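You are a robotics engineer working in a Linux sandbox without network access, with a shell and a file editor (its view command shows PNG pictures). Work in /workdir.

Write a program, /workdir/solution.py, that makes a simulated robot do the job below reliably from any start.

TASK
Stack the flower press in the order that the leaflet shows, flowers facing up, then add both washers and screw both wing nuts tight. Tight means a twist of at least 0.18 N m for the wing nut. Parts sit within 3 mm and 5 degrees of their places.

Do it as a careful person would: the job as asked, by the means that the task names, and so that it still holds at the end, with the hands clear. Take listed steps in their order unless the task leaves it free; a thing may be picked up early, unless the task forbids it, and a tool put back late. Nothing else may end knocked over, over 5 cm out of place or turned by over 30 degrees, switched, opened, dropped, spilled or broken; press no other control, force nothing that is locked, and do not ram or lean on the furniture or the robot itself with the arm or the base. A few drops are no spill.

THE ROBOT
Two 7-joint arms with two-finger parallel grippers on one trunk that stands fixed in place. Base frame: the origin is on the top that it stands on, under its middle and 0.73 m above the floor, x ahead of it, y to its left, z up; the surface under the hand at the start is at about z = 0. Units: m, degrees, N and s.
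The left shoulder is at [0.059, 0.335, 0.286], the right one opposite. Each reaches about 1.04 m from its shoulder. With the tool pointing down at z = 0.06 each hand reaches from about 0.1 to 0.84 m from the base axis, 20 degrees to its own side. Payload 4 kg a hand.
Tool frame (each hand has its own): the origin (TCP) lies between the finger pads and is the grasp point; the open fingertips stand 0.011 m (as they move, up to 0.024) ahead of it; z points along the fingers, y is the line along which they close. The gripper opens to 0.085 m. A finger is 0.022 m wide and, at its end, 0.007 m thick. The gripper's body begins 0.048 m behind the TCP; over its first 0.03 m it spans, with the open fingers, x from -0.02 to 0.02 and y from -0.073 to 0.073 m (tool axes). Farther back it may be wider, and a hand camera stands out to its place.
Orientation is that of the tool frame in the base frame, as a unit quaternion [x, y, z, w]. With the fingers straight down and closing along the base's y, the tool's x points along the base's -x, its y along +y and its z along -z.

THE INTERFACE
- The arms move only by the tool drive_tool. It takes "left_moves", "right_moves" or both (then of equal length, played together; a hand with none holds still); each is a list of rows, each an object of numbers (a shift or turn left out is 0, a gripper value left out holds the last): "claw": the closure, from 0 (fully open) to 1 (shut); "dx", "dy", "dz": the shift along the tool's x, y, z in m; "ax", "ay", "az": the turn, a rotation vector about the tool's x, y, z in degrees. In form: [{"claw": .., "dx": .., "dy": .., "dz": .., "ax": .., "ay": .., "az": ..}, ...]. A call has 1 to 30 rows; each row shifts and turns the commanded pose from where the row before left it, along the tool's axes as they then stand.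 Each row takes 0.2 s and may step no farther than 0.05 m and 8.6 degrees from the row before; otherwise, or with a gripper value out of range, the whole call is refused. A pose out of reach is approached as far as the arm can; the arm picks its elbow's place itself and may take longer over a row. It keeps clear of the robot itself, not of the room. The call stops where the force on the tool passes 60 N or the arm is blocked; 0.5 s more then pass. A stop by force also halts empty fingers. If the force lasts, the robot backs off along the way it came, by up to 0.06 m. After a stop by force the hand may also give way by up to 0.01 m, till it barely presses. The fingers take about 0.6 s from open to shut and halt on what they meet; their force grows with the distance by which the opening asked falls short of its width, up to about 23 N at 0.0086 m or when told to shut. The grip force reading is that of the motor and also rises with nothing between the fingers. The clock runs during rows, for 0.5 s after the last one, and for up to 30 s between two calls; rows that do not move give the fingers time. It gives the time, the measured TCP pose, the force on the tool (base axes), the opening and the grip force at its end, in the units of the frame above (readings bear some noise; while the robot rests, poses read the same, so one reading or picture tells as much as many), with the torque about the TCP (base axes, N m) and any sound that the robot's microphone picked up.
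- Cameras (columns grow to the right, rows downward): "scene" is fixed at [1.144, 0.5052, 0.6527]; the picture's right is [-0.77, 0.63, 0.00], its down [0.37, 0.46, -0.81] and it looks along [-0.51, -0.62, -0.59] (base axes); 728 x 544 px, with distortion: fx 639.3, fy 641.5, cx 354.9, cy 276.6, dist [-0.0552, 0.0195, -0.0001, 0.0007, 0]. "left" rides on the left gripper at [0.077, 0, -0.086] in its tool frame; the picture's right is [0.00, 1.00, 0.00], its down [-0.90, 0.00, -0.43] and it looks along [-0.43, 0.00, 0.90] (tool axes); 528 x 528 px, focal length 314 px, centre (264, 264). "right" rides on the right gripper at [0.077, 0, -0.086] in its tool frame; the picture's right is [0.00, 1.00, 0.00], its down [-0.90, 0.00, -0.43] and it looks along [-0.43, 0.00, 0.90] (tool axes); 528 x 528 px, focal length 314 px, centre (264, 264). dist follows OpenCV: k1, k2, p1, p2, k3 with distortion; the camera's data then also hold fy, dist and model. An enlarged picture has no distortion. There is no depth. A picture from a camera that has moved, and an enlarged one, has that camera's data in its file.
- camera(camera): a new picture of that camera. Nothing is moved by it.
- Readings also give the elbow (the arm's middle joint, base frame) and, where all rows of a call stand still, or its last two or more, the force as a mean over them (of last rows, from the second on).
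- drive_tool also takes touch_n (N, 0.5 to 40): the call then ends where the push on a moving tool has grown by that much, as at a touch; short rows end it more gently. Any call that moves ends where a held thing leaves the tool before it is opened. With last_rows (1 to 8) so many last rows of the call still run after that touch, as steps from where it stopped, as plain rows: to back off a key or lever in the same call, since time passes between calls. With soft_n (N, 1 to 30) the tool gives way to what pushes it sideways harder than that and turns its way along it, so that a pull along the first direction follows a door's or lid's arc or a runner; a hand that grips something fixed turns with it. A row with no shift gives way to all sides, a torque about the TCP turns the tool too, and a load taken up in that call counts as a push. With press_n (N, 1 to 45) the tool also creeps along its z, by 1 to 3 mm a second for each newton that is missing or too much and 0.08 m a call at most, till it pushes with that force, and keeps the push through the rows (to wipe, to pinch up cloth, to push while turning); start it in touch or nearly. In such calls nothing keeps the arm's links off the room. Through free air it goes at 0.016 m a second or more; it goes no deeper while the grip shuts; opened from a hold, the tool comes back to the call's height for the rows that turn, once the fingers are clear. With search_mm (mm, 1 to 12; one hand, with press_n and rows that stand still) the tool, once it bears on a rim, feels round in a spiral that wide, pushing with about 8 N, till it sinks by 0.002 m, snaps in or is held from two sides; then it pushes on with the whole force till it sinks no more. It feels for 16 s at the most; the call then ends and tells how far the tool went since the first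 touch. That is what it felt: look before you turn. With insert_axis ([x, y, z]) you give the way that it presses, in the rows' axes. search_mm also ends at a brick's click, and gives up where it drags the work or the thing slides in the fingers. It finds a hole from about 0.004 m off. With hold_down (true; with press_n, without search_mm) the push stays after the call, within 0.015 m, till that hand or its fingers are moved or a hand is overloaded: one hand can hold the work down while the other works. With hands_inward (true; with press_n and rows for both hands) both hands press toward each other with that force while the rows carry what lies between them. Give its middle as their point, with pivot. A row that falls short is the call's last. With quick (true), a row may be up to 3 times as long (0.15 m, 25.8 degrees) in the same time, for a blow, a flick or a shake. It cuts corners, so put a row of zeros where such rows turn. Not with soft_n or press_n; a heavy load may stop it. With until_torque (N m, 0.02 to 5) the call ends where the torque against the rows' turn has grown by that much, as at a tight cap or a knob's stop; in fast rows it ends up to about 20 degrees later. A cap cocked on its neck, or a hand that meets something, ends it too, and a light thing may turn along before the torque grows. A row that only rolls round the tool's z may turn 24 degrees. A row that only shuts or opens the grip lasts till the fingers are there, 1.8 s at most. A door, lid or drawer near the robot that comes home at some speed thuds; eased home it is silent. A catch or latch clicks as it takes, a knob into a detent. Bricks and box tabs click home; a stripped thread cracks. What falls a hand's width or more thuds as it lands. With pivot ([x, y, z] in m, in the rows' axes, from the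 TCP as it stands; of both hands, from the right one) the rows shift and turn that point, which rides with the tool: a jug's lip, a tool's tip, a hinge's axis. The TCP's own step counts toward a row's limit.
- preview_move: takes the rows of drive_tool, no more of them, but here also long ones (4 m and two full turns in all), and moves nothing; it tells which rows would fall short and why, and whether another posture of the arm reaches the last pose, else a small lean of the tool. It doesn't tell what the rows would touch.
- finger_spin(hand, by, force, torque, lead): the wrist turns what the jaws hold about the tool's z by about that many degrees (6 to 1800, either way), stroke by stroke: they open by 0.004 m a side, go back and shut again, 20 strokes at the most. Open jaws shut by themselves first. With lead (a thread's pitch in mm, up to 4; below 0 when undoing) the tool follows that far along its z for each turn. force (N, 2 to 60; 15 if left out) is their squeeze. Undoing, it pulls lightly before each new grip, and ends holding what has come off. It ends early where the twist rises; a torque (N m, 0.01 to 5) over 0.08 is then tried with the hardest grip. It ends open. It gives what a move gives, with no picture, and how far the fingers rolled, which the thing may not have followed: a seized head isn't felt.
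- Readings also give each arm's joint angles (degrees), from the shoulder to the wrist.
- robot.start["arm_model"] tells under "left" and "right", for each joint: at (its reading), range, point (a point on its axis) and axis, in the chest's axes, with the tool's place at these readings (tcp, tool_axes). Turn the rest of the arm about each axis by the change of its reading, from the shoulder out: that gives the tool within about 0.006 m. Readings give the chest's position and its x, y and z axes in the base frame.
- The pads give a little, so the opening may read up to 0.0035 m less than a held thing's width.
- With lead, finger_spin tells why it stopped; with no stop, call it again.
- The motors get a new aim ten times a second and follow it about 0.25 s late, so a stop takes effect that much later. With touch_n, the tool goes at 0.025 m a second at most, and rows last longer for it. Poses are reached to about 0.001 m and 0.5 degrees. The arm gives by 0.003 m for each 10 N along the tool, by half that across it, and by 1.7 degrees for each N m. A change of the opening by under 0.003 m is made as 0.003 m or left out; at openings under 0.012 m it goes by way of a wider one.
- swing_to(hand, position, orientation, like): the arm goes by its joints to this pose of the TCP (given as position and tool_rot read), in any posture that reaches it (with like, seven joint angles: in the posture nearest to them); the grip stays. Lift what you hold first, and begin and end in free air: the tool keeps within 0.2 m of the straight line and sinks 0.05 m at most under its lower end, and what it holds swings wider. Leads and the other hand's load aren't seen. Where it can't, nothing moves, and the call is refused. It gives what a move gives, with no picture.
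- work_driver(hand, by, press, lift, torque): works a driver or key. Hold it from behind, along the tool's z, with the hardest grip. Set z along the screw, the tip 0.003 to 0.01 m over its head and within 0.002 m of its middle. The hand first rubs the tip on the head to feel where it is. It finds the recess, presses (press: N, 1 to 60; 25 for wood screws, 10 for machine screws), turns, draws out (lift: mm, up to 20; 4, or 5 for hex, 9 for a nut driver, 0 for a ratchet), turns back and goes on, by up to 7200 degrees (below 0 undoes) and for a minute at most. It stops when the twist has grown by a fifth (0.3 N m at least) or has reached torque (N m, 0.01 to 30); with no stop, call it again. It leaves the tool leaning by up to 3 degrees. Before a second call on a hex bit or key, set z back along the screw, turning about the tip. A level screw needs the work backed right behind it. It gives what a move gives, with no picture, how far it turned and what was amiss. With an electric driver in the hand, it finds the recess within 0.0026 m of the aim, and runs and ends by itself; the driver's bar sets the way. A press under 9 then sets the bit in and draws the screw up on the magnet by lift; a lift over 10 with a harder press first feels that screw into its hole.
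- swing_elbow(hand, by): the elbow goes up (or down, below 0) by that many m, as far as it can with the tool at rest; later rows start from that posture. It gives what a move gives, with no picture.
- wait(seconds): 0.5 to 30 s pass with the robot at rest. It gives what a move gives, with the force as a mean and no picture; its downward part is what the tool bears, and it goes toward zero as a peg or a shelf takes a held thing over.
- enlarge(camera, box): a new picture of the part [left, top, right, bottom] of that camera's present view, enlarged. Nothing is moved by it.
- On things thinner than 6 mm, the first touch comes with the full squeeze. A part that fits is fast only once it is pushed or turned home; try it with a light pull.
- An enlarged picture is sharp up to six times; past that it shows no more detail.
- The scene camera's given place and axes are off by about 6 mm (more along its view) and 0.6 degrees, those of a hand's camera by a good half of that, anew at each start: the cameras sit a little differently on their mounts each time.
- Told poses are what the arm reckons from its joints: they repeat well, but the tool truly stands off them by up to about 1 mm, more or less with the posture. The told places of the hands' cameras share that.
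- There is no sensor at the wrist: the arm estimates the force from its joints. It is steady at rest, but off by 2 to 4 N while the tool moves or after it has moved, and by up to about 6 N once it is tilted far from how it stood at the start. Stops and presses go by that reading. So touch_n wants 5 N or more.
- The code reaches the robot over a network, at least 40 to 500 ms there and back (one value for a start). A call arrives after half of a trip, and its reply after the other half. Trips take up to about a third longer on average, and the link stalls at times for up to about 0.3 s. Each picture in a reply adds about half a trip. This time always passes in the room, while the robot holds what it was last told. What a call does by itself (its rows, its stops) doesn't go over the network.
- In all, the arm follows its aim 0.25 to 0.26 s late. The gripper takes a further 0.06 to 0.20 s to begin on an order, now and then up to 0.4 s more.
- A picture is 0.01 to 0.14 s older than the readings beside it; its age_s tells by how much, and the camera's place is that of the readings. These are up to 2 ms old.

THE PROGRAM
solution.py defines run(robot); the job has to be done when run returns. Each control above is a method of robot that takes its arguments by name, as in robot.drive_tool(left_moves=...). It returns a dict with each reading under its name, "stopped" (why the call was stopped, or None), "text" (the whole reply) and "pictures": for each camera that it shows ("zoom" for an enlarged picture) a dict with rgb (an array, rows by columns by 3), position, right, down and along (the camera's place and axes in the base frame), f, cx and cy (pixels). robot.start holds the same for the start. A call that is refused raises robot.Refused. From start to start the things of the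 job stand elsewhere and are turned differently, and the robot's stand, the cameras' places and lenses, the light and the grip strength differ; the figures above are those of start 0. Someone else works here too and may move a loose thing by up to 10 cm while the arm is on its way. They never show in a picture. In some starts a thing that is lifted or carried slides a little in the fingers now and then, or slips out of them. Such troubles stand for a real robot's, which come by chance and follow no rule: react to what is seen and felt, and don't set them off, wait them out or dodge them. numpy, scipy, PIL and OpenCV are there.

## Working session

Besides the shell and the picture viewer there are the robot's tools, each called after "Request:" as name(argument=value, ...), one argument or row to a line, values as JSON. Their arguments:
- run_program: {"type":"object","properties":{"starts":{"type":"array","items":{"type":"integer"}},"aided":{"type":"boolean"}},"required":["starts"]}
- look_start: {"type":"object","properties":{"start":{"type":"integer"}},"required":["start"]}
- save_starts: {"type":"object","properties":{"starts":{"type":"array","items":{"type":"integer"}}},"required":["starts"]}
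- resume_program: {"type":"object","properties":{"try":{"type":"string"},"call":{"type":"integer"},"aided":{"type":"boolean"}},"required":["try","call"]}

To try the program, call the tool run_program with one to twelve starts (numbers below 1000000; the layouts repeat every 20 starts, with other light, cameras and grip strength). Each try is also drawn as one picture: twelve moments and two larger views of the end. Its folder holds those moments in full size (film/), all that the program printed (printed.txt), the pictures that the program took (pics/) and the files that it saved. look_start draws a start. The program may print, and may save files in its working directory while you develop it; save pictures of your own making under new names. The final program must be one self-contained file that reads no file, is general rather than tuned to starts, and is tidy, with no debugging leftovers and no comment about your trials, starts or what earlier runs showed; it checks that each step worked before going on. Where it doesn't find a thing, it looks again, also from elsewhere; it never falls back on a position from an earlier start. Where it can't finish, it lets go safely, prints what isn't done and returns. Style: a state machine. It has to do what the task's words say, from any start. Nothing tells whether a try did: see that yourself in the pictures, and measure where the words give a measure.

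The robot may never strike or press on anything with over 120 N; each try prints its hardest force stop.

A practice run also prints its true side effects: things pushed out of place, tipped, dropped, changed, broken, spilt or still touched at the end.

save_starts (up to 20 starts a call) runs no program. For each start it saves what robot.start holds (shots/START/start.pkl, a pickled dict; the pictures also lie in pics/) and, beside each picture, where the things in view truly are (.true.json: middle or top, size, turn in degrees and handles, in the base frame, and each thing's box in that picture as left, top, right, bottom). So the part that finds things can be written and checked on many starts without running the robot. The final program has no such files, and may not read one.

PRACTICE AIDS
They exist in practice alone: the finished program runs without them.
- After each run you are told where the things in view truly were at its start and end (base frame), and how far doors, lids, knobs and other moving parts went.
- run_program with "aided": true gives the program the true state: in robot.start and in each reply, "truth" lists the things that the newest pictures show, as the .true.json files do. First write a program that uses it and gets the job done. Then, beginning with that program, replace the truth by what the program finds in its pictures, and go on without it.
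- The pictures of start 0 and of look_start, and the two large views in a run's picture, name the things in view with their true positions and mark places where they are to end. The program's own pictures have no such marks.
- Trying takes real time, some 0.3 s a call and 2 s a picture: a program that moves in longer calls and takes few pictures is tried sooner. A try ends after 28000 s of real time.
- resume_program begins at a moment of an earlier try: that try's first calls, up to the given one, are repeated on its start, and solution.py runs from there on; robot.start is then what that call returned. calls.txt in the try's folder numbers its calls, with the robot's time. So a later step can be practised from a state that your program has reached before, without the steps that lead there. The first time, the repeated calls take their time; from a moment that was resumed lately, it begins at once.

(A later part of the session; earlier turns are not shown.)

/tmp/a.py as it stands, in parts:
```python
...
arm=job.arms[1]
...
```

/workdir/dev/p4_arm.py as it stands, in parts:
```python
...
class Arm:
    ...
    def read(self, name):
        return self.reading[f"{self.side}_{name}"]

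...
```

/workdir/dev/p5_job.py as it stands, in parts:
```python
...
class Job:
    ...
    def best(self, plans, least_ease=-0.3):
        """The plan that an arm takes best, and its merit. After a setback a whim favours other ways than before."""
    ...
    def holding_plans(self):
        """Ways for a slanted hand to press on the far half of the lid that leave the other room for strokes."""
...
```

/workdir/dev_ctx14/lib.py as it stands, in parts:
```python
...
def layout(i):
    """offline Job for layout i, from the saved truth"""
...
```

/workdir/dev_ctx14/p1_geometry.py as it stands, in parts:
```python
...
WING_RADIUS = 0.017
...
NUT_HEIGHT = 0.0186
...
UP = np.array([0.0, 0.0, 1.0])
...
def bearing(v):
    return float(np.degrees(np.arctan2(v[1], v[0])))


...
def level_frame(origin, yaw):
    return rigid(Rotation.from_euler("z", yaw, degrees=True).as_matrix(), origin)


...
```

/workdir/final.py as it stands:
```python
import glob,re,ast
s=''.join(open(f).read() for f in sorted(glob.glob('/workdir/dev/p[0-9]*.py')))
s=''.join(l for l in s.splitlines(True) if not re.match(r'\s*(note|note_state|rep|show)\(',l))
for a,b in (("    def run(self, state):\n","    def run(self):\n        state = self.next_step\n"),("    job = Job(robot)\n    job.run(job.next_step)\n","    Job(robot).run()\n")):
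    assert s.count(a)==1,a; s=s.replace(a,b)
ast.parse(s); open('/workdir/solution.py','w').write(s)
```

```bash
cd /workdir && cat > /tmp/c2.py <<'E'
exec(open('dev/lib.py').read())
import sys
for i in range(20):
    job=layout(i); room=job.room
    for a in job.arms: a.mount=np.eye(4)
    room.stack_top=0.0635; room.post_radius, room.post_top = WING_RADIUS, job.seat + NUT_HEIGHT
    home=room.press; out=[]
    for turn in (-10,0,10):
        room.press=home@level_frame(0*UP,turn)
        for done in (12,13):
            job.done=done
            p,m=job.best(list(job.holding_plans()))
            out.append('%s %3.0f/%3.0f c%.2f m%5.2f'%(p.arm.side[0],*p.poses[1][3:],p.cost,m) if p else 'NONE')
    print('%2d'%i,home[:2,3].round(2),'%4.0f'%bearing(home[:3,0]),' | '.join(out),flush=True)
E
timeout 570 python3 /tmp/c2.py
```

```text
 0 [ 0.63 -0.17]  -98 l 120/-60 c0.00 m 0.42 | l 180/-45 c0.34 m 0.30 | l 150/-55 c0.40 m 0.08 | l 195/-45 c0.24 m 0.40 | l 150/-55 c0.06 m 0.21 | l 195/-45 c0.53 m 0.11
 1 [0.55 0.05]  135 r 255/-55 c0.08 m 0.44 | r 180/-60 c0.00 m 0.70 | r 270/-60 c0.00 m 0.68 | r 180/-60 c0.00 m 0.70 | r 270/-60 c0.00 m 0.68 | r 195/-50 c0.00 m 0.70
 2 [ 0.42 -0.18] -165 r 315/-60 c0.00 m 0.67 | l 105/-60 c0.18 m 0.25 | r 315/-60 c0.01 m 0.65 | l 150/-30 c0.25 m 0.39 | r 315/-60 c0.24 m 0.43 | r 270/-60 c0.13 m 0.55
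 3 [ 0.62 -0.15]   90 l 195/-45 c0.29 m 0.35 | l 150/-55 c0.46 m 0.17 | l 195/-50 c0.24 m 0.30 | l 150/-55 c0.13 m 0.50 | r 225/-60 c0.62 m 0.06 | l 150/-55 c0.08 m 0.49
 4 [0.47 0.01]  131 r 255/-50 c0.30 m-0.22 | r 180/-55 c0.00 m 0.70 | r 255/-50 c0.50 m-0.23 | r 180/-55 c0.00 m 0.70 | r 270/-55 c0.10 m 0.58 | r 195/-40 c0.00 m 0.63
 5 [ 0.48 -0.03]   -3 l 210/-45 c0.00 m 0.63 | l  45/-60 c0.00 m 0.56 | l 225/-30 c0.24 m 0.38 | l  45/-55 c0.03 m 0.57 | r 135/-45 c0.00 m 0.69 | l 240/ 70 c0.00 m 0.62
 6 [0.44 0.02]  135 r 255/-50 c0.38 m 0.10 | r 180/-60 c0.00 m 0.70 | r 270/-60 c0.00 m 0.68 | r 180/-60 c0.00 m 0.70 | r 270/-60 c0.00 m 0.68 | l 195/-55 c0.00 m 0.64
 7 [ 0.48 -0.06]  155 r 270/-55 c0.19 m 0.49 | l 195/-45 c0.00 m 0.64 | r 105/ 70 c0.00 m 0.68 | l 210/-40 c0.11 m 0.52 | r 285/-60 c0.01 m 0.66 | l 210/-40 c0.00 m 0.63
 8 [0.52 0.02]  145 r 270/-50 c0.28 m 0.39 | r 180/-45 c0.00 m 0.70 | r 270/-50 c0.48 m 0.20 | r 195/-40 c0.00 m 0.70 | r 285/-60 c0.00 m 0.67 | l 105/-60 c0.00 m 0.62
 9 [0.52 0.05]  -23 r 195/-45 c0.00 m 0.70 | r 270/-60 c0.00 m 0.68 | l 210/-45 c0.00 m 0.62 | r 105/ 70 c0.00 m 0.68 | l 210/-40 c0.00 m 0.63 | r 300/-60 c0.00 m 0.67
10 [ 0.51 -0.02]  -62 r 180/-60 c0.00 m 0.70 | l 210/-50 c0.37 m 0.17 | r 180/-60 c0.00 m 0.70 | r 255/-55 c0.00 m 0.65 | r 180/-60 c0.00 m 0.70 | r 255/-55 c0.14 m 0.54
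11 [ 0.48 -0.02]  135 r 255/-50 c0.38 m 0.27 | r 180/-55 c0.00 m 0.70 | r 270/-60 c0.00 m 0.68 | r 180/-50 c0.00 m 0.70 | r 270/-60 c0.00 m 0.68 | l 195/-50 c0.00 m 0.64
12 [0.48 0.05]  135 r 255/-55 c0.08 m 0.23 | r 180/-60 c0.00 m 0.70 | r 270/-60 c0.00 m 0.68 | r 180/-60 c0.00 m 0.70 | r 270/-60 c0.00 m 0.68 | r 195/-50 c0.00 m 0.70
13 [ 0.44 -0.05]  135 r 255/-55 c0.08 m 0.18 | l 180/-60 c0.00 m 0.64 | r 270/-60 c0.00 m 0.68 | l 180/-60 c0.00 m 0.64 | r 270/-60 c0.00 m 0.68 | l 195/-50 c0.00 m 0.64
14 [ 0.48 -0.02]  135 r 255/-55 c0.08 m 0.60 | r 180/-55 c0.00 m 0.70 | r 270/-60 c0.00 m 0.68 | r 180/-50 c0.00 m 0.70 | r 270/-60 c0.00 m 0.68 | l 195/-50 c0.00 m 0.64
15 [0.51 0.09]  135 r 255/-55 c0.08 m 0.21 | r 180/-60 c0.00 m 0.70 | r 270/-60 c0.00 m 0.68 | r 180/-60 c0.00 m 0.70 | r 270/-60 c0.00 m 0.68 | r 195/-50 c0.00 m 0.70
16 [0.41 0.05]  135 r 255/-55 c0.08 m 0.07 | r 180/-60 c0.00 m 0.70 | r 270/-60 c0.00 m 0.68 | r 180/-60 c0.00 m 0.70 | r 270/-60 c0.00 m 0.68 | r 195/-40 c0.03 m 0.67
17 [0.46 0.02]  -66 r 180/-60 c0.00 m 0.70 | r 240/-50 c0.27 m-0.20 | r 180/-60 c0.00 m 0.70 | r 240/-50 c0.46 m-0.34 | r 180/-60 c0.00 m 0.70 | r 255/-55 c0.06 m 0.53
18 [ 0.51 -0.06]   46 r 165/-60 c0.00 m 0.70 | l  90/-60 c0.00 m 0.62 | r 165/-60 c0.00 m 0.70 | l 105/-60 c0.00 m 0.62 | r 165/-60 c0.00 m 0.70 | l 105/-60 c0.00 m 0.62
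19 [ 0.41 -0.02]  135 r 255/-55 c0.08 m-0.03 | r 180/-40 c0.00 m 0.70 | r 270/-55 c0.00 m 0.68 | r 180/-40 c0.00 m 0.65 | r 270/-55 c0.19 m 0.49 | l 195/-55 c0.00 m 0.64
```

```bash
cd /workdir && rm -rf dev_ctx15 && cp -r dev dev_ctx15 && python3 final.py && python3 /tmp/lint.py; cp solution.py final_v2.py; diff final_v1.py final_v2.py; awk 'length>120' solution.py | wc -l; grep -n -i -E "note\(|rep\(|show\(|truth|open\(|pickle|import " solution.py
```

```text
unused globals ['run']
unread attrs []
unknown attrs {'PITCH'}
535a536
> GLARING_RED = 225
592c593,596
<     """Which part lies in a frame, by its colours (None if none), and by how much to turn the frame to its head."""
---
>     """Which part lies in a frame, by its colours (None if none), and by how much to turn the frame to its head.
> 
>     In glaring light, wood looks like card wherever its red is burnt out.
>     """
594a599,600
>     if middle.seen.mean() < 0.7 or not margin.any():
>         return None, 0.0
596,598c602,605
<     material = material_of(ground, board_colour)
<     if (material == "" or middle.seen.mean() < 0.7
<             or (material_of(whole.rgb[margin], board_colour) == material).mean() < 0.6):
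---
>     material, materials = material_of(ground, board_colour), material_of(whole.rgb[margin], board_colour)
>     if material in ("wood", "card") and ground[0] > GLARING_RED and (materials == "wood").mean() > 0.2:
>         material, materials = "wood", np.where(materials == "card", "wood", materials)
>     if material == "" or (materials == material).mean() < 0.6:
1509c1516
<         self.loose, self.false_leads, self.vacated = [], [], []
---
>         self.loose, self.false_leads, self.vacated, self.holds_tried = [], [], [], []
1557c1564
<         self.mishap, self.false_leads, self.whim = None, [], np.zeros(4)
---
>         self.mishap, self.false_leads, self.holds_tried, self.whim = None, [], [], np.zeros(4)
2270c2277,2278
<                     cost = 1.0 - min(widest, 1.0) + 3.0 * (widest < 0)
---
>                     cost = 1.0 - min(widest, 1.0) + 2.0 * max(0.4 - widest, 0.0) + 3.0 * (widest < 0)
>                     cost += 1.5 * self.holds_tried.count((holder, pose[3]))
2289a2298
>         self.holds_tried.append((holder, pose[3]))
0
8:import copy
9:import itertools
10:from collections import Counter
11:from dataclasses import dataclass
12:from functools import partial
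14:import cv2
15:import numpy as np
16:from scipy.optimize import least_squares
17:from scipy.spatial.transform import Rotation
1208:    def rows_open(*openings):
1263:            rows = [{**rows[0], **self.rows_open(opening)[0]}, *rows[1:], *(3 - len(rows)) * [{}]]
1319:        self.play(self.rows_open(0.0))
1335:        self.play(rows + self.rows_open(opening))
2146:        arm.play(arm.rows_open(0.034, 0.030, 0.026, 0.022, 0.018))
2148:        arm.play(arm.rows_open(0.0))
2149:        arm.play(arm.rows_open(0.017))
2189:        rows = arm.rows_relax() + arm.rows_open(NUT_OPENING)
2193:        self.arm.play(self.arm.rows_to(pose) + self.arm.rows_open(0.0))
2341:        arm.play(arm.rows_relax() + arm.rows_open(NUT_OPENING))
2410:        arm.play(arm.rows_open(0.0))
```

Request:
run_program(
  starts=[2000,2001,2002,2003,2010,2012,2033,2014,2016,2017,2018,2019],
)

```text
start 2000: the program ran to its end; ended at 1189 s after 728 calls; force stops 0; side effects: none; picture: runs/052_start2000/film.png
truly, at the start (base frame, m): press base middle [0.627, -0.17, 0.041], turned -98.0 degrees; cardboard spacer middle [0.752, -0.42, 0.017], turned 88.0 degrees; fern blotter middle [0.667, 0.12, 0.016], turned 91.0 degrees; cardboard spacer middle [0.582, 0.12, 0.017], turned 89.0 degrees; poppy blotter middle [0.667, -0.42, 0.016], turned 88.0 degrees; cardboard spacer middle [0.582, -0.42, 0.017], turned 91.0 degrees; marigold blotter middle [0.497, 0.12, 0.016], turned 89.0 degrees; cardboard spacer middle [0.752, 0.12, 0.017], turned 88.0 degrees; lavender blotter middle [0.497, -0.42, 0.016], turned 91.0 degrees; cardboard spacer middle [0.752, -0.15, 0.017], turned 89.0 degrees; press lid middle [0.497, -0.15, 0.021], turned 90.0 degrees; washer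 middle [0.685, -0.285, 0.016], turned 90.0 degrees; washer middle [0.685, -0.015, 0.016], turned 90.0 degrees; wing nut middle [0.555, -0.177, 0.015], turned -103.0 degrees; wing nut middle [0.596, -0.05, 0.015], turned 139.0 degrees; flower press leaflet middle [0.342, -0.125, 0.133], turned 89.0 degrees
truly, at the end (base frame, m): press base middle [0.627, -0.168, 0.041], turned -98.0 degrees; cardboard spacer middle [0.628, -0.168, 0.043], turned 82.0 degrees; fern blotter middle [0.627, -0.168, 0.027], turned 82.0 degrees; cardboard spacer middle [0.627, -0.168, 0.03], turned 82.0 degrees; poppy blotter middle [0.628, -0.169, 0.034], turned 82.0 degrees; cardboard spacer middle [0.628, -0.168, 0.037], turned 82.0 degrees; marigold blotter middle [0.628, -0.169, 0.04], turned 82.0 degrees; cardboard spacer middle [0.628, -0.168, 0.049], turned 82.0 degrees; lavender blotter middle [0.628, -0.168, 0.046], turned 82.0 degrees; cardboard spacer middle [0.628, -0.168, 0.024], turned 82.0 degrees; press lid middle [0.628, -0.169, 0.057], turned 82.0 degrees; washer middle [0.636, -0.103, 0.064], turned 84.0 degrees; washer middle [0.618, -0.234, 0.064], turned 95.0 degrees; wing nut middle [0.618, -0.233, 0.074], turned -56.0 degrees; wing nut middle [0.636, -0.102, 0.074], turned -142.0 degrees; yellow t-shirt middle [0.419, -0.647, 0.033], its own corners (two of the hem, then the upper outer ends) [[0.372, -0.631, 0.001], [0.437, -0.635, 0.001], [0.504, -0.63, 0.001], [0.355, -0.686, 0.001]], the middle of its top edge [0.463, -0.644, 0.04], 18% lying open
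The press is stacked and both wing nuts are tight.

start 2001: the program ran to its end; ended at 1690 s after 789 calls; force stops 0; side effects: none; picture: runs/052_start2001/film.png
truly, at the start (base frame, m): press base middle [0.548, 0.053, 0.041], turned 135.0 degrees; cardboard spacer middle [0.829, -0.048, 0.017], turned 133.0 degrees; fern blotter middle [0.387, 0.274, 0.016], turned 136.0 degrees; cardboard spacer middle [0.327, 0.214, 0.017], turned 134.0 degrees; poppy blotter middle [0.769, -0.108, 0.016], turned 133.0 degrees; cardboard spacer middle [0.709, -0.168, 0.017], turned 136.0 degrees; marigold blotter middle [0.267, 0.154, 0.016], turned 134.0 degrees; cardboard spacer middle [0.447, 0.334, 0.017], turned 133.0 degrees; lavender blotter middle [0.649, -0.228, 0.016], turned 136.0 degrees; cardboard spacer middle [0.638, 0.143, 0.017], turned 134.0 degrees; press lid middle [0.46, -0.015, 0.021], turned 134.0 degrees; washer middle [0.686, 0.0, 0.016], turned 135.0 degrees; washer middle [0.495, 0.191, 0.016], turned 135.0 degrees; wing nut middle [0.579, -0.119, 0.015], turned 120.0 degrees; wing nut middle [0.432, 0.098, 0.015], turned 96.0 degrees; flower press leaflet middle [0.314, -0.117, 0.133], turned 133.0 degrees
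truly, at the end (base frame, m): press base middle [0.548, 0.053, 0.041], turned 135.0 degrees; cardboard spacer middle [0.549, 0.054, 0.05], turned 136.0 degrees; fern blotter middle [0.548, 0.053, 0.027], turned 136.0 degrees; cardboard spacer middle [0.548, 0.053, 0.03], turned 135.0 degrees; poppy blotter middle [0.548, 0.054, 0.034], turned 135.0 degrees; cardboard spacer middle [0.547, 0.053, 0.037], turned 135.0 degrees; marigold blotter middle [0.549, 0.053, 0.04], turned 136.0 degrees; cardboard spacer middle [0.549, 0.053, 0.043], turned 136.0 degrees; lavender blotter middle [0.548, 0.053, 0.046], turned 136.0 degrees; cardboard spacer middle [0.548, 0.054, 0.024], turned 136.0 degrees; press lid middle [0.548, 0.053, 0.058], turned 136.0 degrees; washer middle [0.595, 0.007, 0.064], turned 147.0 degrees; wing nut middle [0.501, 0.1, 0.074], turned -180.0 degrees
Setback: the marigold slipped out of the fingers.
Setback: the right arm fell short.
Setback: the nut is not where it was seen.
Setback: the nut is not where it was seen.
Setback: the nut is not where it was seen.
Setback: the board is not in sight.
Setback: the board is not in sight.
Setback: the board is not in sight.
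Not done: tighten nut 2, tighten nut 1

start 2002: the program ran to its end; ended at 1623 s after 962 calls; force stops 0; side effects: none; picture: runs/052_start2002/film.png
truly, at the start (base frame, m): press base middle [0.417, -0.176, 0.041], turned -165.0 degrees; cardboard spacer middle [0.603, -0.37, 0.017], turned 88.0 degrees; fern blotter middle [0.517, 0.17, 0.016], turned 92.0 degrees; cardboard spacer middle [0.433, 0.17, 0.017], turned 89.0 degrees; poppy blotter middle [0.518, -0.37, 0.016], turned 88.0 degrees; cardboard spacer middle [0.433, -0.37, 0.017], turned 91.0 degrees; marigold blotter middle [0.348, 0.17, 0.016], turned 89.0 degrees; cardboard spacer middle [0.602, 0.17, 0.017], turned 88.0 degrees; lavender blotter middle [0.348, -0.37, 0.016], turned 92.0 degrees; cardboard spacer middle [0.603, -0.1, 0.017], turned 89.0 degrees; press lid middle [0.356, -0.349, 0.024], turned -96.0 degrees; washer middle [0.535, -0.235, 0.016], turned 90.0 degrees; washer middle [0.535, 0.035, 0.016], turned 90.0 degrees; wing nut middle [0.48, -0.254, 0.015], turned -24.0 degrees; wing nut middle [0.473, 0.0, 0.015], turned 45.0 degrees; blue project board middle [0.475, -0.1, 0.008], turned 90.0 degrees
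truly, at the end (base frame, m): press base middle [0.417, -0.177, 0.041], turned -164.0 degrees; cardboard spacer middle [0.418, -0.177, 0.037], turned 16.0 degrees; fern blotter middle [0.418, -0.177, 0.027], turned 15.0 degrees; cardboard spacer middle [0.418, -0.177, 0.043], turned 15.0 degrees; poppy blotter middle [0.418, -0.177, 0.033], turned 16.0 degrees; cardboard spacer middle [0.418, -0.176, 0.049], turned -165.0 degrees; marigold blotter middle [0.418, -0.177, 0.04], turned 15.0 degrees; cardboard spacer middle [0.418, -0.176, 0.03], turned 16.0 degrees; lavender blotter middle [0.418, -0.176, 0.046], turned 15.0 degrees; cardboard spacer middle [0.418, -0.177, 0.024], turned 15.0 degrees; press lid middle [0.417, -0.176, 0.057], turned 16.0 degrees; washer middle [0.354, -0.194, 0.064], turned -6.0 degrees; washer middle [0.48, -0.159, 0.064], turned 46.0 degrees; wing nut middle [0.354, -0.194, 0.074], turned -91.0 degrees; wing nut middle [0.481, -0.159, 0.074], turned 88.0 degrees; yellow t-shirt middle [0.269, -0.597, 0.033], its own corners (two of the hem, then the upper outer ends) [[0.222, -0.581, 0.001], [0.287, -0.585, 0.001], [0.354, -0.58, 0.001], [0.205, -0.636, 0.001]], the middle of its top edge [0.313, -0.594, 0.04], 18% lying open
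The press is stacked and both wing nuts are tight.

start 2003: the program ran to its end; ended at 1176 s after 670 calls; force stops 0; side effects: none; picture: runs/052_start2003/film.png
truly, at the start (base frame, m): press base middle [0.625, -0.15, 0.041], turned 90.0 degrees; cardboard spacer middle [0.753, -0.42, 0.017], turned 88.0 degrees; fern blotter middle [0.667, 0.12, 0.016], turned 92.0 degrees; cardboard spacer middle [0.583, 0.12, 0.017], turned 89.0 degrees; poppy blotter middle [0.668, -0.42, 0.016], turned 88.0 degrees; cardboard spacer middle [0.583, -0.42, 0.017], turned 91.0 degrees; marigold blotter middle [0.498, 0.12, 0.016], turned 89.0 degrees; cardboard spacer middle [0.752, 0.12, 0.017], turned 88.0 degrees; lavender blotter middle [0.498, -0.42, 0.019], turned 92.0 degrees; cardboard spacer middle [0.753, -0.15, 0.017], turned 89.0 degrees; press lid middle [0.519, -0.29, 0.019], turned -92.0 degrees; washer middle [0.685, -0.285, 0.016], turned 90.0 degrees; washer middle [0.685, -0.015, 0.016], turned 90.0 degrees; wing nut middle [0.535, -0.159, 0.015], turned -21.0 degrees; wing nut middle [0.595, -0.046, 0.015], turned -167.0 degrees; flower press leaflet middle [0.333, -0.099, 0.133], turned 92.0 degrees
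truly, at the end (base frame, m): press base middle [0.625, -0.149, 0.041], turned 90.0 degrees; cardboard spacer middle [0.626, -0.15, 0.043], turned 90.0 degrees; fern blotter middle [0.625, -0.149, 0.027], turned 90.0 degrees; cardboard spacer middle [0.626, -0.15, 0.03], turned 91.0 degrees; poppy blotter middle [0.626, -0.149, 0.033], turned 90.0 degrees; cardboard spacer middle [0.625, -0.149, 0.037], turned 90.0 degrees; marigold blotter middle [0.626, -0.15, 0.04], turned 90.0 degrees; cardboard spacer middle [0.625, -0.15, 0.049], turned 90.0 degrees; lavender blotter middle [0.625, -0.15, 0.046], turned 90.0 degrees; cardboard spacer middle [0.625, -0.15, 0.024], turned 90.0 degrees; press lid middle [0.626, -0.15, 0.057], turned 90.0 degrees; washer middle [0.625, -0.084, 0.064], turned 83.0 degrees; washer middle [0.626, -0.216, 0.064], turned 96.0 degrees; wing nut middle [0.625, -0.083, 0.074], turned -155.0 degrees; wing nut middle [0.626, -0.215, 0.074], turned -29.0 degrees; yellow t-shirt middle [0.419, -0.647, 0.033], its own corners (two of the hem, then the upper outer ends) [[0.372, -0.631, 0.001], [0.437, -0.635, 0.001], [0.504, -0.63, 0.001], [0.355, -0.686, 0.001]], the middle of its top edge [0.463, -0.644, 0.04], 18% lying open
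The press is stacked and both wing nuts are tight.

start 2010: the program ran to its end; ended at 1162 s after 715 calls; force stops 0; side effects: none; picture: runs/052_start2010/film.png
truly, at the start (base frame, m): press base middle [0.506, -0.02, 0.041], turned -63.0 degrees; cardboard spacer middle [0.758, -0.119, 0.017], turned 133.0 degrees; fern blotter middle [0.316, 0.203, 0.016], turned 136.0 degrees; cardboard spacer middle [0.256, 0.143, 0.017], turned 134.0 degrees; poppy blotter middle [0.698, -0.179, 0.016], turned 133.0 degrees; cardboard spacer middle [0.638, -0.239, 0.017], turned 136.0 degrees; marigold blotter middle [0.196, 0.083, 0.016], turned 134.0 degrees; cardboard spacer middle [0.377, 0.263, 0.017], turned 133.0 degrees; lavender blotter middle [0.578, -0.299, 0.016], turned 136.0 degrees; cardboard spacer middle [0.567, 0.072, 0.017], turned 134.0 degrees; press lid middle [0.387, -0.108, 0.021], turned 135.0 degrees; washer middle [0.615, -0.071, 0.016], turned 135.0 degrees; washer middle [0.424, 0.12, 0.016], turned 135.0 degrees; wing nut middle [0.426, -0.065, 0.015], turned -165.0 degrees; wing nut middle [0.29, 0.019, 0.015], turned 84.0 degrees; flower press leaflet middle [0.298, -0.237, 0.133], turned 135.0 degrees
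truly, at the end (base frame, m): press base middle [0.506, -0.022, 0.041], turned -62.0 degrees; cardboard spacer middle [0.507, -0.021, 0.049], turned 118.0 degrees; fern blotter middle [0.506, -0.022, 0.027], turned 117.0 degrees; cardboard spacer middle [0.506, -0.022, 0.03], turned 117.0 degrees; poppy blotter middle [0.506, -0.022, 0.033], turned 118.0 degrees; cardboard spacer middle [0.506, -0.021, 0.037], turned 118.0 degrees; marigold blotter middle [0.507, -0.021, 0.04], turned 118.0 degrees; cardboard spacer middle [0.507, -0.021, 0.043], turned 118.0 degrees; lavender blotter middle [0.507, -0.021, 0.046], turned 118.0 degrees; cardboard spacer middle [0.507, -0.021, 0.024], turned 117.0 degrees; press lid middle [0.507, -0.021, 0.057], turned 118.0 degrees; washer middle [0.476, 0.036, 0.064], turned 94.0 degrees; washer middle [0.537, -0.081, 0.064], turned 134.0 degrees; wing nut middle [0.537, -0.081, 0.074], turned -25.0 degrees; wing nut middle [0.476, 0.036, 0.074], turned -143.0 degrees
The press is stacked and both wing nuts are tight.

start 2012: the program ran to its end; ended at 1523 s after 798 calls; force stops 0; side effects: none; picture: runs/052_start2012/film.png
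truly, at the start (base frame, m): press base middle [0.477, 0.053, 0.041], turned 135.0 degrees; cardboard spacer middle [0.758, -0.048, 0.017], turned 133.0 degrees; fern blotter middle [0.316, 0.274, 0.016], turned 136.0 degrees; cardboard spacer middle [0.256, 0.214, 0.017], turned 134.0 degrees; poppy blotter middle [0.698, -0.108, 0.016], turned 133.0 degrees; cardboard spacer middle [0.638, -0.168, 0.017], turned 136.0 degrees; marigold blotter middle [0.196, 0.154, 0.016], turned 134.0 degrees; cardboard spacer middle [0.377, 0.334, 0.017], turned 133.0 degrees; lavender blotter middle [0.578, -0.228, 0.016], turned 136.0 degrees; cardboard spacer middle [0.567, 0.143, 0.017], turned 134.0 degrees; press lid middle [0.387, -0.037, 0.021], turned 135.0 degrees; washer middle [0.615, 0.0, 0.016], turned 135.0 degrees; washer middle [0.424, 0.191, 0.016], turned 135.0 degrees; wing nut middle [0.442, -0.014, 0.015], turned 87.0 degrees; wing nut middle [0.315, 0.091, 0.015], turned -142.0 degrees; flower press leaflet middle [0.303, -0.188, 0.133], turned 138.0 degrees
truly, at the end (base frame, m): press base middle [0.477, 0.055, 0.041], turned 134.0 degrees; cardboard spacer middle [0.477, 0.054, 0.049], turned 134.0 degrees; fern blotter middle [0.478, 0.055, 0.027], turned 134.0 degrees; cardboard spacer middle [0.478, 0.055, 0.03], turned 134.0 degrees; poppy blotter middle [0.477, 0.055, 0.033], turned 134.0 degrees; cardboard spacer middle [0.477, 0.054, 0.037], turned 134.0 degrees; marigold blotter middle [0.477, 0.054, 0.04], turned 134.0 degrees; cardboard spacer middle [0.478, 0.055, 0.043], turned 134.0 degrees; lavender blotter middle [0.477, 0.054, 0.046], turned 134.0 degrees; cardboard spacer middle [0.478, 0.055, 0.024], turned 134.0 degrees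; press lid middle [0.477, 0.054, 0.057], turned 134.0 degrees; washer middle [0.432, 0.102, 0.064], turned 129.0 degrees; washer middle [0.523, 0.007, 0.064], turned 111.0 degrees; wing nut middle [0.523, 0.007, 0.074], turned 67.0 degrees; wing nut middle [0.432, 0.102, 0.074], turned 40.0 degrees
The press is stacked and both wing nuts are tight.

start 2033: the program ran to its end; ended at 1142 s after 750 calls; force stops 0; side effects: none; picture: runs/052_start2033/film.png
truly, at the start (base frame, m): press base middle [0.442, -0.053, 0.041], turned 135.0 degrees; cardboard spacer middle [0.723, -0.154, 0.017], turned 133.0 degrees; fern blotter middle [0.281, 0.168, 0.016], turned 136.0 degrees; cardboard spacer middle [0.221, 0.108, 0.017], turned 134.0 degrees; poppy blotter middle [0.663, -0.214, 0.016], turned 133.0 degrees; cardboard spacer middle [0.603, -0.274, 0.017], turned 136.0 degrees; marigold blotter middle [0.161, 0.048, 0.016], turned 134.0 degrees; cardboard spacer middle [0.341, 0.228, 0.017], turned 133.0 degrees; lavender blotter middle [0.543, -0.334, 0.016], turned 136.0 degrees; cardboard spacer middle [0.532, 0.037, 0.017], turned 134.0 degrees; press lid middle [0.352, -0.143, 0.021], turned 135.0 degrees; washer middle [0.58, -0.106, 0.016], turned 135.0 degrees; washer middle [0.389, 0.085, 0.016], turned 135.0 degrees; wing nut middle [0.385, -0.081, 0.015], turned -35.0 degrees; wing nut middle [0.329, 0.056, 0.015], turned 16.0 degrees; flower press leaflet middle [0.268, -0.286, 0.133], turned 136.0 degrees
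truly, at the end (base frame, m): press base middle [0.442, -0.053, 0.041], turned 135.0 degrees; cardboard spacer middle [0.442, -0.053, 0.049], turned 135.0 degrees; fern blotter middle [0.442, -0.053, 0.027], turned 135.0 degrees; cardboard spacer middle [0.442, -0.053, 0.03], turned 135.0 degrees; poppy blotter middle [0.443, -0.053, 0.034], turned 135.0 degrees; cardboard spacer middle [0.443, -0.053, 0.037], turned 135.0 degrees; marigold blotter middle [0.442, -0.053, 0.04], turned 135.0 degrees; cardboard spacer middle [0.442, -0.052, 0.043], turned 135.0 degrees; lavender blotter middle [0.442, -0.052, 0.046], turned 135.0 degrees; cardboard spacer middle [0.442, -0.054, 0.024], turned 135.0 degrees; press lid middle [0.442, -0.053, 0.057], turned 135.0 degrees; washer middle [0.396, -0.007, 0.064], turned 68.0 degrees; washer middle [0.489, -0.1, 0.064], turned 129.0 degrees; wing nut middle [0.489, -0.1, 0.074], turned 138.0 degrees; wing nut middle [0.395, -0.006, 0.074], turned -49.0 degrees; yellow t-shirt middle [0.648, -0.55, 0.033], its own corners (two of the hem, then the upper outer ends) [[0.603, -0.572, 0.001], [0.652, -0.529, 0.001], [0.696, -0.478, 0.001], [0.63, -0.623, 0.001]], the middle of its top edge [0.676, -0.517, 0.04], 18% lying open
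The press is stacked and both wing nuts are tight.

start 2014: the program ran to its end; ended at 1376 s after 738 calls; force stops 0; side effects: none; picture: runs/052_start2014/film.png
truly, at the start (base frame, m): press base middle [0.477, -0.018, 0.041], turned 135.0 degrees; cardboard spacer middle [0.758, -0.119, 0.017], turned 133.0 degrees; fern blotter middle [0.316, 0.203, 0.016], turned 136.0 degrees; cardboard spacer middle [0.256, 0.143, 0.017], turned 134.0 degrees; poppy blotter middle [0.698, -0.179, 0.016], turned 133.0 degrees; cardboard spacer middle [0.638, -0.239, 0.017], turned 136.0 degrees; marigold blotter middle [0.196, 0.083, 0.016], turned 134.0 degrees; cardboard spacer middle [0.377, 0.263, 0.017], turned 133.0 degrees; lavender blotter middle [0.578, -0.299, 0.016], turned 136.0 degrees; cardboard spacer middle [0.567, 0.072, 0.017], turned 134.0 degrees; press lid middle [0.387, -0.108, 0.021], turned 135.0 degrees; washer middle [0.615, -0.071, 0.016], turned 135.0 degrees; washer middle [0.424, 0.12, 0.016], turned 135.0 degrees; wing nut middle [0.554, -0.102, 0.015], turned -99.0 degrees; wing nut middle [0.298, 0.0, 0.015], turned 134.0 degrees; flower press leaflet middle [0.237, -0.192, 0.133], turned 133.0 degrees
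truly, at the end (base frame, m): press base middle [0.478, -0.019, 0.041], turned 134.0 degrees; cardboard spacer middle [0.478, -0.019, 0.049], turned 134.0 degrees; fern blotter middle [0.477, -0.019, 0.027], turned 134.0 degrees; cardboard spacer middle [0.477, -0.019, 0.03], turned 134.0 degrees; poppy blotter middle [0.478, -0.02, 0.033], turned 134.0 degrees; cardboard spacer middle [0.478, -0.02, 0.037], turned 134.0 degrees; marigold blotter middle [0.478, -0.02, 0.04], turned 134.0 degrees; cardboard spacer middle [0.478, -0.019, 0.043], turned 134.0 degrees; lavender blotter middle [0.478, -0.019, 0.046], turned 134.0 degrees; cardboard spacer middle [0.477, -0.019, 0.024], turned 134.0 degrees; press lid middle [0.478, -0.018, 0.057], turned 134.0 degrees; washer middle [0.524, -0.067, 0.064], turned 129.0 degrees; washer middle [0.432, 0.029, 0.064], turned 99.0 degrees; wing nut middle [0.523, -0.067, 0.074], turned 66.0 degrees; wing nut middle [0.432, 0.028, 0.074], turned -59.0 degrees
Setback: the nut did not go onto the bolt.
The press is stacked and both wing nuts are tight.

start 2016: the program ran to its end; ended at 1105 s after 683 calls; force stops 0; side effects: none; picture: runs/052_start2016/film.png
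truly, at the start (base frame, m): press base middle [0.407, 0.053, 0.041], turned 135.0 degrees; cardboard spacer middle [0.688, -0.048, 0.017], turned 133.0 degrees; fern blotter middle [0.246, 0.274, 0.016], turned 136.0 degrees; cardboard spacer middle [0.186, 0.214, 0.017], turned 134.0 degrees; poppy blotter middle [0.628, -0.108, 0.016], turned 133.0 degrees; cardboard spacer middle [0.569, -0.17, 0.017], turned 136.0 degrees; marigold blotter middle [0.126, 0.154, 0.016], turned 134.0 degrees; cardboard spacer middle [0.306, 0.334, 0.017], turned 133.0 degrees; lavender blotter middle [0.507, -0.228, 0.016], turned 136.0 degrees; cardboard spacer middle [0.497, 0.143, 0.017], turned 134.0 degrees; press lid middle [0.551, -0.019, 0.02], turned -127.0 degrees; washer middle [0.354, 0.191, 0.016], turned 135.0 degrees; wing nut middle [0.391, -0.025, 0.015], turned 169.0 degrees; wing nut middle [0.403, 0.132, 0.015], turned -41.0 degrees; yellow t-shirt middle [0.613, -0.444, 0.033], its own corners (two of the hem, then the upper outer ends) [[0.567, -0.466, 0.001], [0.617, -0.423, 0.001], [0.66, -0.372, 0.001], [0.594, -0.517, 0.001]], the middle of its top edge [0.641, -0.411, 0.04], 18% lying open; flower press leaflet middle [0.264, -0.212, 0.133], turned 135.0 degrees
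truly, at the end (base frame, m): press base middle [0.406, 0.052, 0.041], turned 135.0 degrees; cardboard spacer middle [0.407, 0.052, 0.043], turned 135.0 degrees; fern blotter middle [0.407, 0.053, 0.027], turned 135.0 degrees; cardboard spacer middle [0.407, 0.052, 0.03], turned 135.0 degrees; poppy blotter middle [0.407, 0.052, 0.033], turned 135.0 degrees; cardboard spacer middle [0.407, 0.052, 0.037], turned 135.0 degrees; marigold blotter middle [0.407, 0.052, 0.04], turned 135.0 degrees; cardboard spacer middle [0.407, 0.052, 0.049], turned 135.0 degrees; lavender blotter middle [0.407, 0.052, 0.046], turned 135.0 degrees; cardboard spacer middle [0.407, 0.052, 0.024], turned 135.0 degrees; press lid middle [0.407, 0.053, 0.057], turned 135.0 degrees; washer middle [0.36, 0.099, 0.064], turned 119.0 degrees; washer middle [0.453, 0.005, 0.064], turned 125.0 degrees; wing nut middle [0.453, 0.006, 0.074], turned -26.0 degrees; wing nut middle [0.36, 0.099, 0.074], turned -127.0 degrees; yellow t-shirt middle [0.613, -0.444, 0.033], its own corners (two of the hem, then the upper outer ends) [[0.567, -0.466, 0.001], [0.617, -0.423, 0.001], [0.66, -0.372, 0.001], [0.594, -0.517, 0.001]], the middle of its top edge [0.641, -0.411, 0.04], 18% lying open
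The press is stacked and both wing nuts are tight.

start 2017: the program ran to its end; ended at 1493 s after 842 calls; force stops 0; side effects: none; picture: runs/052_start2017/film.png
truly, at the start (base frame, m): press base middle [0.461, 0.025, 0.041], turned -66.0 degrees; cardboard spacer middle [0.723, -0.083, 0.017], turned 133.0 degrees; fern blotter middle [0.281, 0.239, 0.016], turned 136.0 degrees; cardboard spacer middle [0.221, 0.178, 0.017], turned 134.0 degrees; poppy blotter middle [0.663, -0.143, 0.016], turned 133.0 degrees; cardboard spacer middle [0.603, -0.203, 0.017], turned 136.0 degrees; marigold blotter middle [0.161, 0.118, 0.016], turned 134.0 degrees; cardboard spacer middle [0.341, 0.299, 0.017], turned 133.0 degrees; lavender blotter middle [0.543, -0.264, 0.016], turned 136.0 degrees; cardboard spacer middle [0.532, 0.108, 0.017], turned 134.0 degrees; press lid middle [0.386, -0.072, 0.021], turned -58.0 degrees; washer middle [0.58, -0.035, 0.016], turned 135.0 degrees; washer middle [0.389, 0.155, 0.016], turned 135.0 degrees; wing nut middle [0.598, 0.008, 0.015], turned -12.0 degrees; wing nut middle [0.25, -0.014, 0.015], turned -43.0 degrees; flower press leaflet middle [0.232, -0.164, 0.133], turned 134.0 degrees
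truly, at the end (base frame, m): press base middle [0.46, 0.026, 0.041], turned -66.0 degrees; cardboard spacer middle [0.46, 0.027, 0.049], turned 114.0 degrees; fern blotter middle [0.46, 0.027, 0.027], turned 114.0 degrees; cardboard spacer middle [0.46, 0.027, 0.03], turned 114.0 degrees; poppy blotter middle [0.46, 0.027, 0.033], turned 114.0 degrees; cardboard spacer middle [0.46, 0.027, 0.037], turned 114.0 degrees; marigold blotter middle [0.46, 0.027, 0.04], turned 114.0 degrees; cardboard spacer middle [0.46, 0.027, 0.043], turned 114.0 degrees; lavender blotter middle [0.46, 0.027, 0.046], turned 114.0 degrees; cardboard spacer middle [0.461, 0.027, 0.024], turned 114.0 degrees; press lid middle [0.46, 0.027, 0.057], turned 115.0 degrees; washer middle [0.434, 0.086, 0.064], turned 138.0 degrees; washer middle [0.487, -0.034, 0.064], turned 135.0 degrees; wing nut middle [0.487, -0.034, 0.074], turned 46.0 degrees; wing nut middle [0.433, 0.087, 0.074], turned 83.0 degrees
The press is stacked and both wing nuts are tight.

start 2018: the program ran to its end; ended at 602 s after 424 calls; force stops 0; side effects: none; picture: runs/052_start2018/film.png
truly, at the start (base frame, m): press base middle [0.511, -0.064, 0.041], turned 46.0 degrees; cardboard spacer middle [0.758, -0.119, 0.017], turned 133.0 degrees; fern blotter middle [0.316, 0.203, 0.016], turned 136.0 degrees; cardboard spacer middle [0.256, 0.143, 0.017], turned 134.0 degrees; poppy blotter middle [0.698, -0.179, 0.016], turned 133.0 degrees; cardboard spacer middle [0.638, -0.239, 0.017], turned 136.0 degrees; marigold blotter middle [0.196, 0.083, 0.016], turned 134.0 degrees; cardboard spacer middle [0.377, 0.263, 0.017], turned 133.0 degrees; lavender blotter middle [0.578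, -0.299, 0.016], turned 136.0 degrees; cardboard spacer middle [0.567, 0.072, 0.017], turned 134.0 degrees; press lid middle [0.556, -0.264, 0.024], turned -49.0 degrees; washer middle [0.615, -0.071, 0.016], turned 135.0 degrees; washer middle [0.424, 0.12, 0.016], turned 135.0 degrees; wing nut middle [0.462, -0.184, 0.015], turned -62.0 degrees; wing nut middle [0.445, 0.053, 0.015], turned -10.0 degrees; blue project board middle [0.477, -0.018, 0.008], turned 135.0 degrees
truly, at the end (base frame, m): press base middle [0.522, -0.075, 0.041], turned 33.0 degrees; cardboard spacer middle [0.521, -0.074, 0.049], turned 33.0 degrees; fern blotter middle [0.522, -0.074, 0.027], turned -147.0 degrees; cardboard spacer middle [0.521, -0.075, 0.03], turned -147.0 degrees; poppy blotter middle [0.521, -0.074, 0.033], turned -147.0 degrees; cardboard spacer middle [0.521, -0.074, 0.043], turned -147.0 degrees; marigold blotter middle [0.521, -0.075, 0.04], turned -147.0 degrees; cardboard spacer middle [0.521, -0.075, 0.037], turned 33.0 degrees; lavender blotter middle [0.521, -0.075, 0.046], turned -147.0 degrees; cardboard spacer middle [0.521, -0.074, 0.024], turned 33.0 degrees; press lid middle [0.521, -0.075, 0.057], turned -147.0 degrees; washer middle [0.617, -0.067, 0.016], turned 136.0 degrees; washer middle [0.467, -0.111, 0.064], turned 129.0 degrees; wing nut middle [0.463, -0.186, 0.015], turned -62.0 degrees; wing nut middle [0.443, 0.053, 0.015], turned -10.0 degrees
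Setback: the left arm fell short.
Setback: the left arm fell short.
Setback: the fingers missed the washer.
Setback: the fingers missed the washer.
Setback: the fingers missed the washer.
Setback: the fingers missed the washer.
Not done: add washer, tighten nut 1, tighten nut 2

start 2019: the program ran to its end; ended at 1295 s after 733 calls; force stops 0; side effects: none; picture: runs/052_start2019/film.png
truly, at the start (base frame, m): press base middle [0.407, -0.018, 0.041], turned 135.0 degrees; cardboard spacer middle [0.688, -0.119, 0.017], turned 133.0 degrees; fern blotter middle [0.246, 0.203, 0.016], turned 136.0 degrees; cardboard spacer middle [0.186, 0.143, 0.017], turned 134.0 degrees; poppy blotter middle [0.628, -0.179, 0.016], turned 133.0 degrees; cardboard spacer middle [0.567, -0.239, 0.017], turned 136.0 degrees; marigold blotter middle [0.126, 0.083, 0.016], turned 134.0 degrees; cardboard spacer middle [0.306, 0.263, 0.017], turned 133.0 degrees; lavender blotter middle [0.507, -0.299, 0.016], turned 136.0 degrees; cardboard spacer middle [0.497, 0.072, 0.017], turned 134.0 degrees; press lid middle [0.329, -0.08, 0.021], turned -32.0 degrees; washer middle [0.544, -0.071, 0.016], turned 135.0 degrees; washer middle [0.354, 0.12, 0.016], turned 135.0 degrees; wing nut middle [0.462, -0.183, 0.015], turned 168.0 degrees; wing nut middle [0.407, 0.189, 0.015], turned 16.0 degrees; blue project board middle [0.407, -0.018, 0.008], turned 135.0 degrees
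truly, at the end (base frame, m): press base middle [0.406, -0.018, 0.041], turned 135.0 degrees; cardboard spacer middle [0.406, -0.017, 0.049], turned 134.0 degrees; fern blotter middle [0.405, -0.018, 0.027], turned 135.0 degrees; cardboard spacer middle [0.406, -0.017, 0.024], turned 135.0 degrees; poppy blotter middle [0.406, -0.017, 0.033], turned 135.0 degrees; cardboard spacer middle [0.405, -0.018, 0.037], turned 134.0 degrees; marigold blotter middle [0.405, -0.018, 0.04], turned 134.0 degrees; cardboard spacer middle [0.405, -0.018, 0.043], turned 134.0 degrees; lavender blotter middle [0.405, -0.018, 0.046], turned 134.0 degrees; cardboard spacer middle [0.405, -0.018, 0.03], turned 135.0 degrees; press lid middle [0.406, -0.017, 0.057], turned 135.0 degrees; washer middle [0.359, 0.029, 0.064], turned 137.0 degrees; washer middle [0.453, -0.066, 0.064], turned 99.0 degrees; wing nut middle [0.452, -0.065, 0.074], turned -171.0 degrees; wing nut middle [0.36, 0.029, 0.074], turned -95.0 degrees; yellow t-shirt middle [0.613, -0.515, 0.033], its own corners (two of the hem, then the upper outer ends) [[0.567, -0.537, 0.001], [0.617, -0.494, 0.001], [0.66, -0.442, 0.001], [0.594, -0.587, 0.001]], the middle of its top edge [0.641, -0.482, 0.04], 18% lying open
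Setback: the fern slipped out of the fingers.
The press is stacked and both wing nuts are tight.
```

```bash
cd /workdir && ls runs/052_start2001 runs/052_start2018 && tail -5 runs/052_start2001/calls.txt && ls runs/052_start2001/pics | grep -c png && ls runs/052_start2018/pics | grep -c png
```

```text
runs/052_start2001:
calls.txt
film
film.png
pics
printed.txt
solution.py

runs/052_start2018:
calls.txt
film
film.png
pics
printed.txt
solution.py
785 1675.9 s enlarge
786 1678.3 s drive_tool
787 1678.8 s camera
788 1686.5 s drive_tool
789 1690.0 s drive_tool
231
154
```

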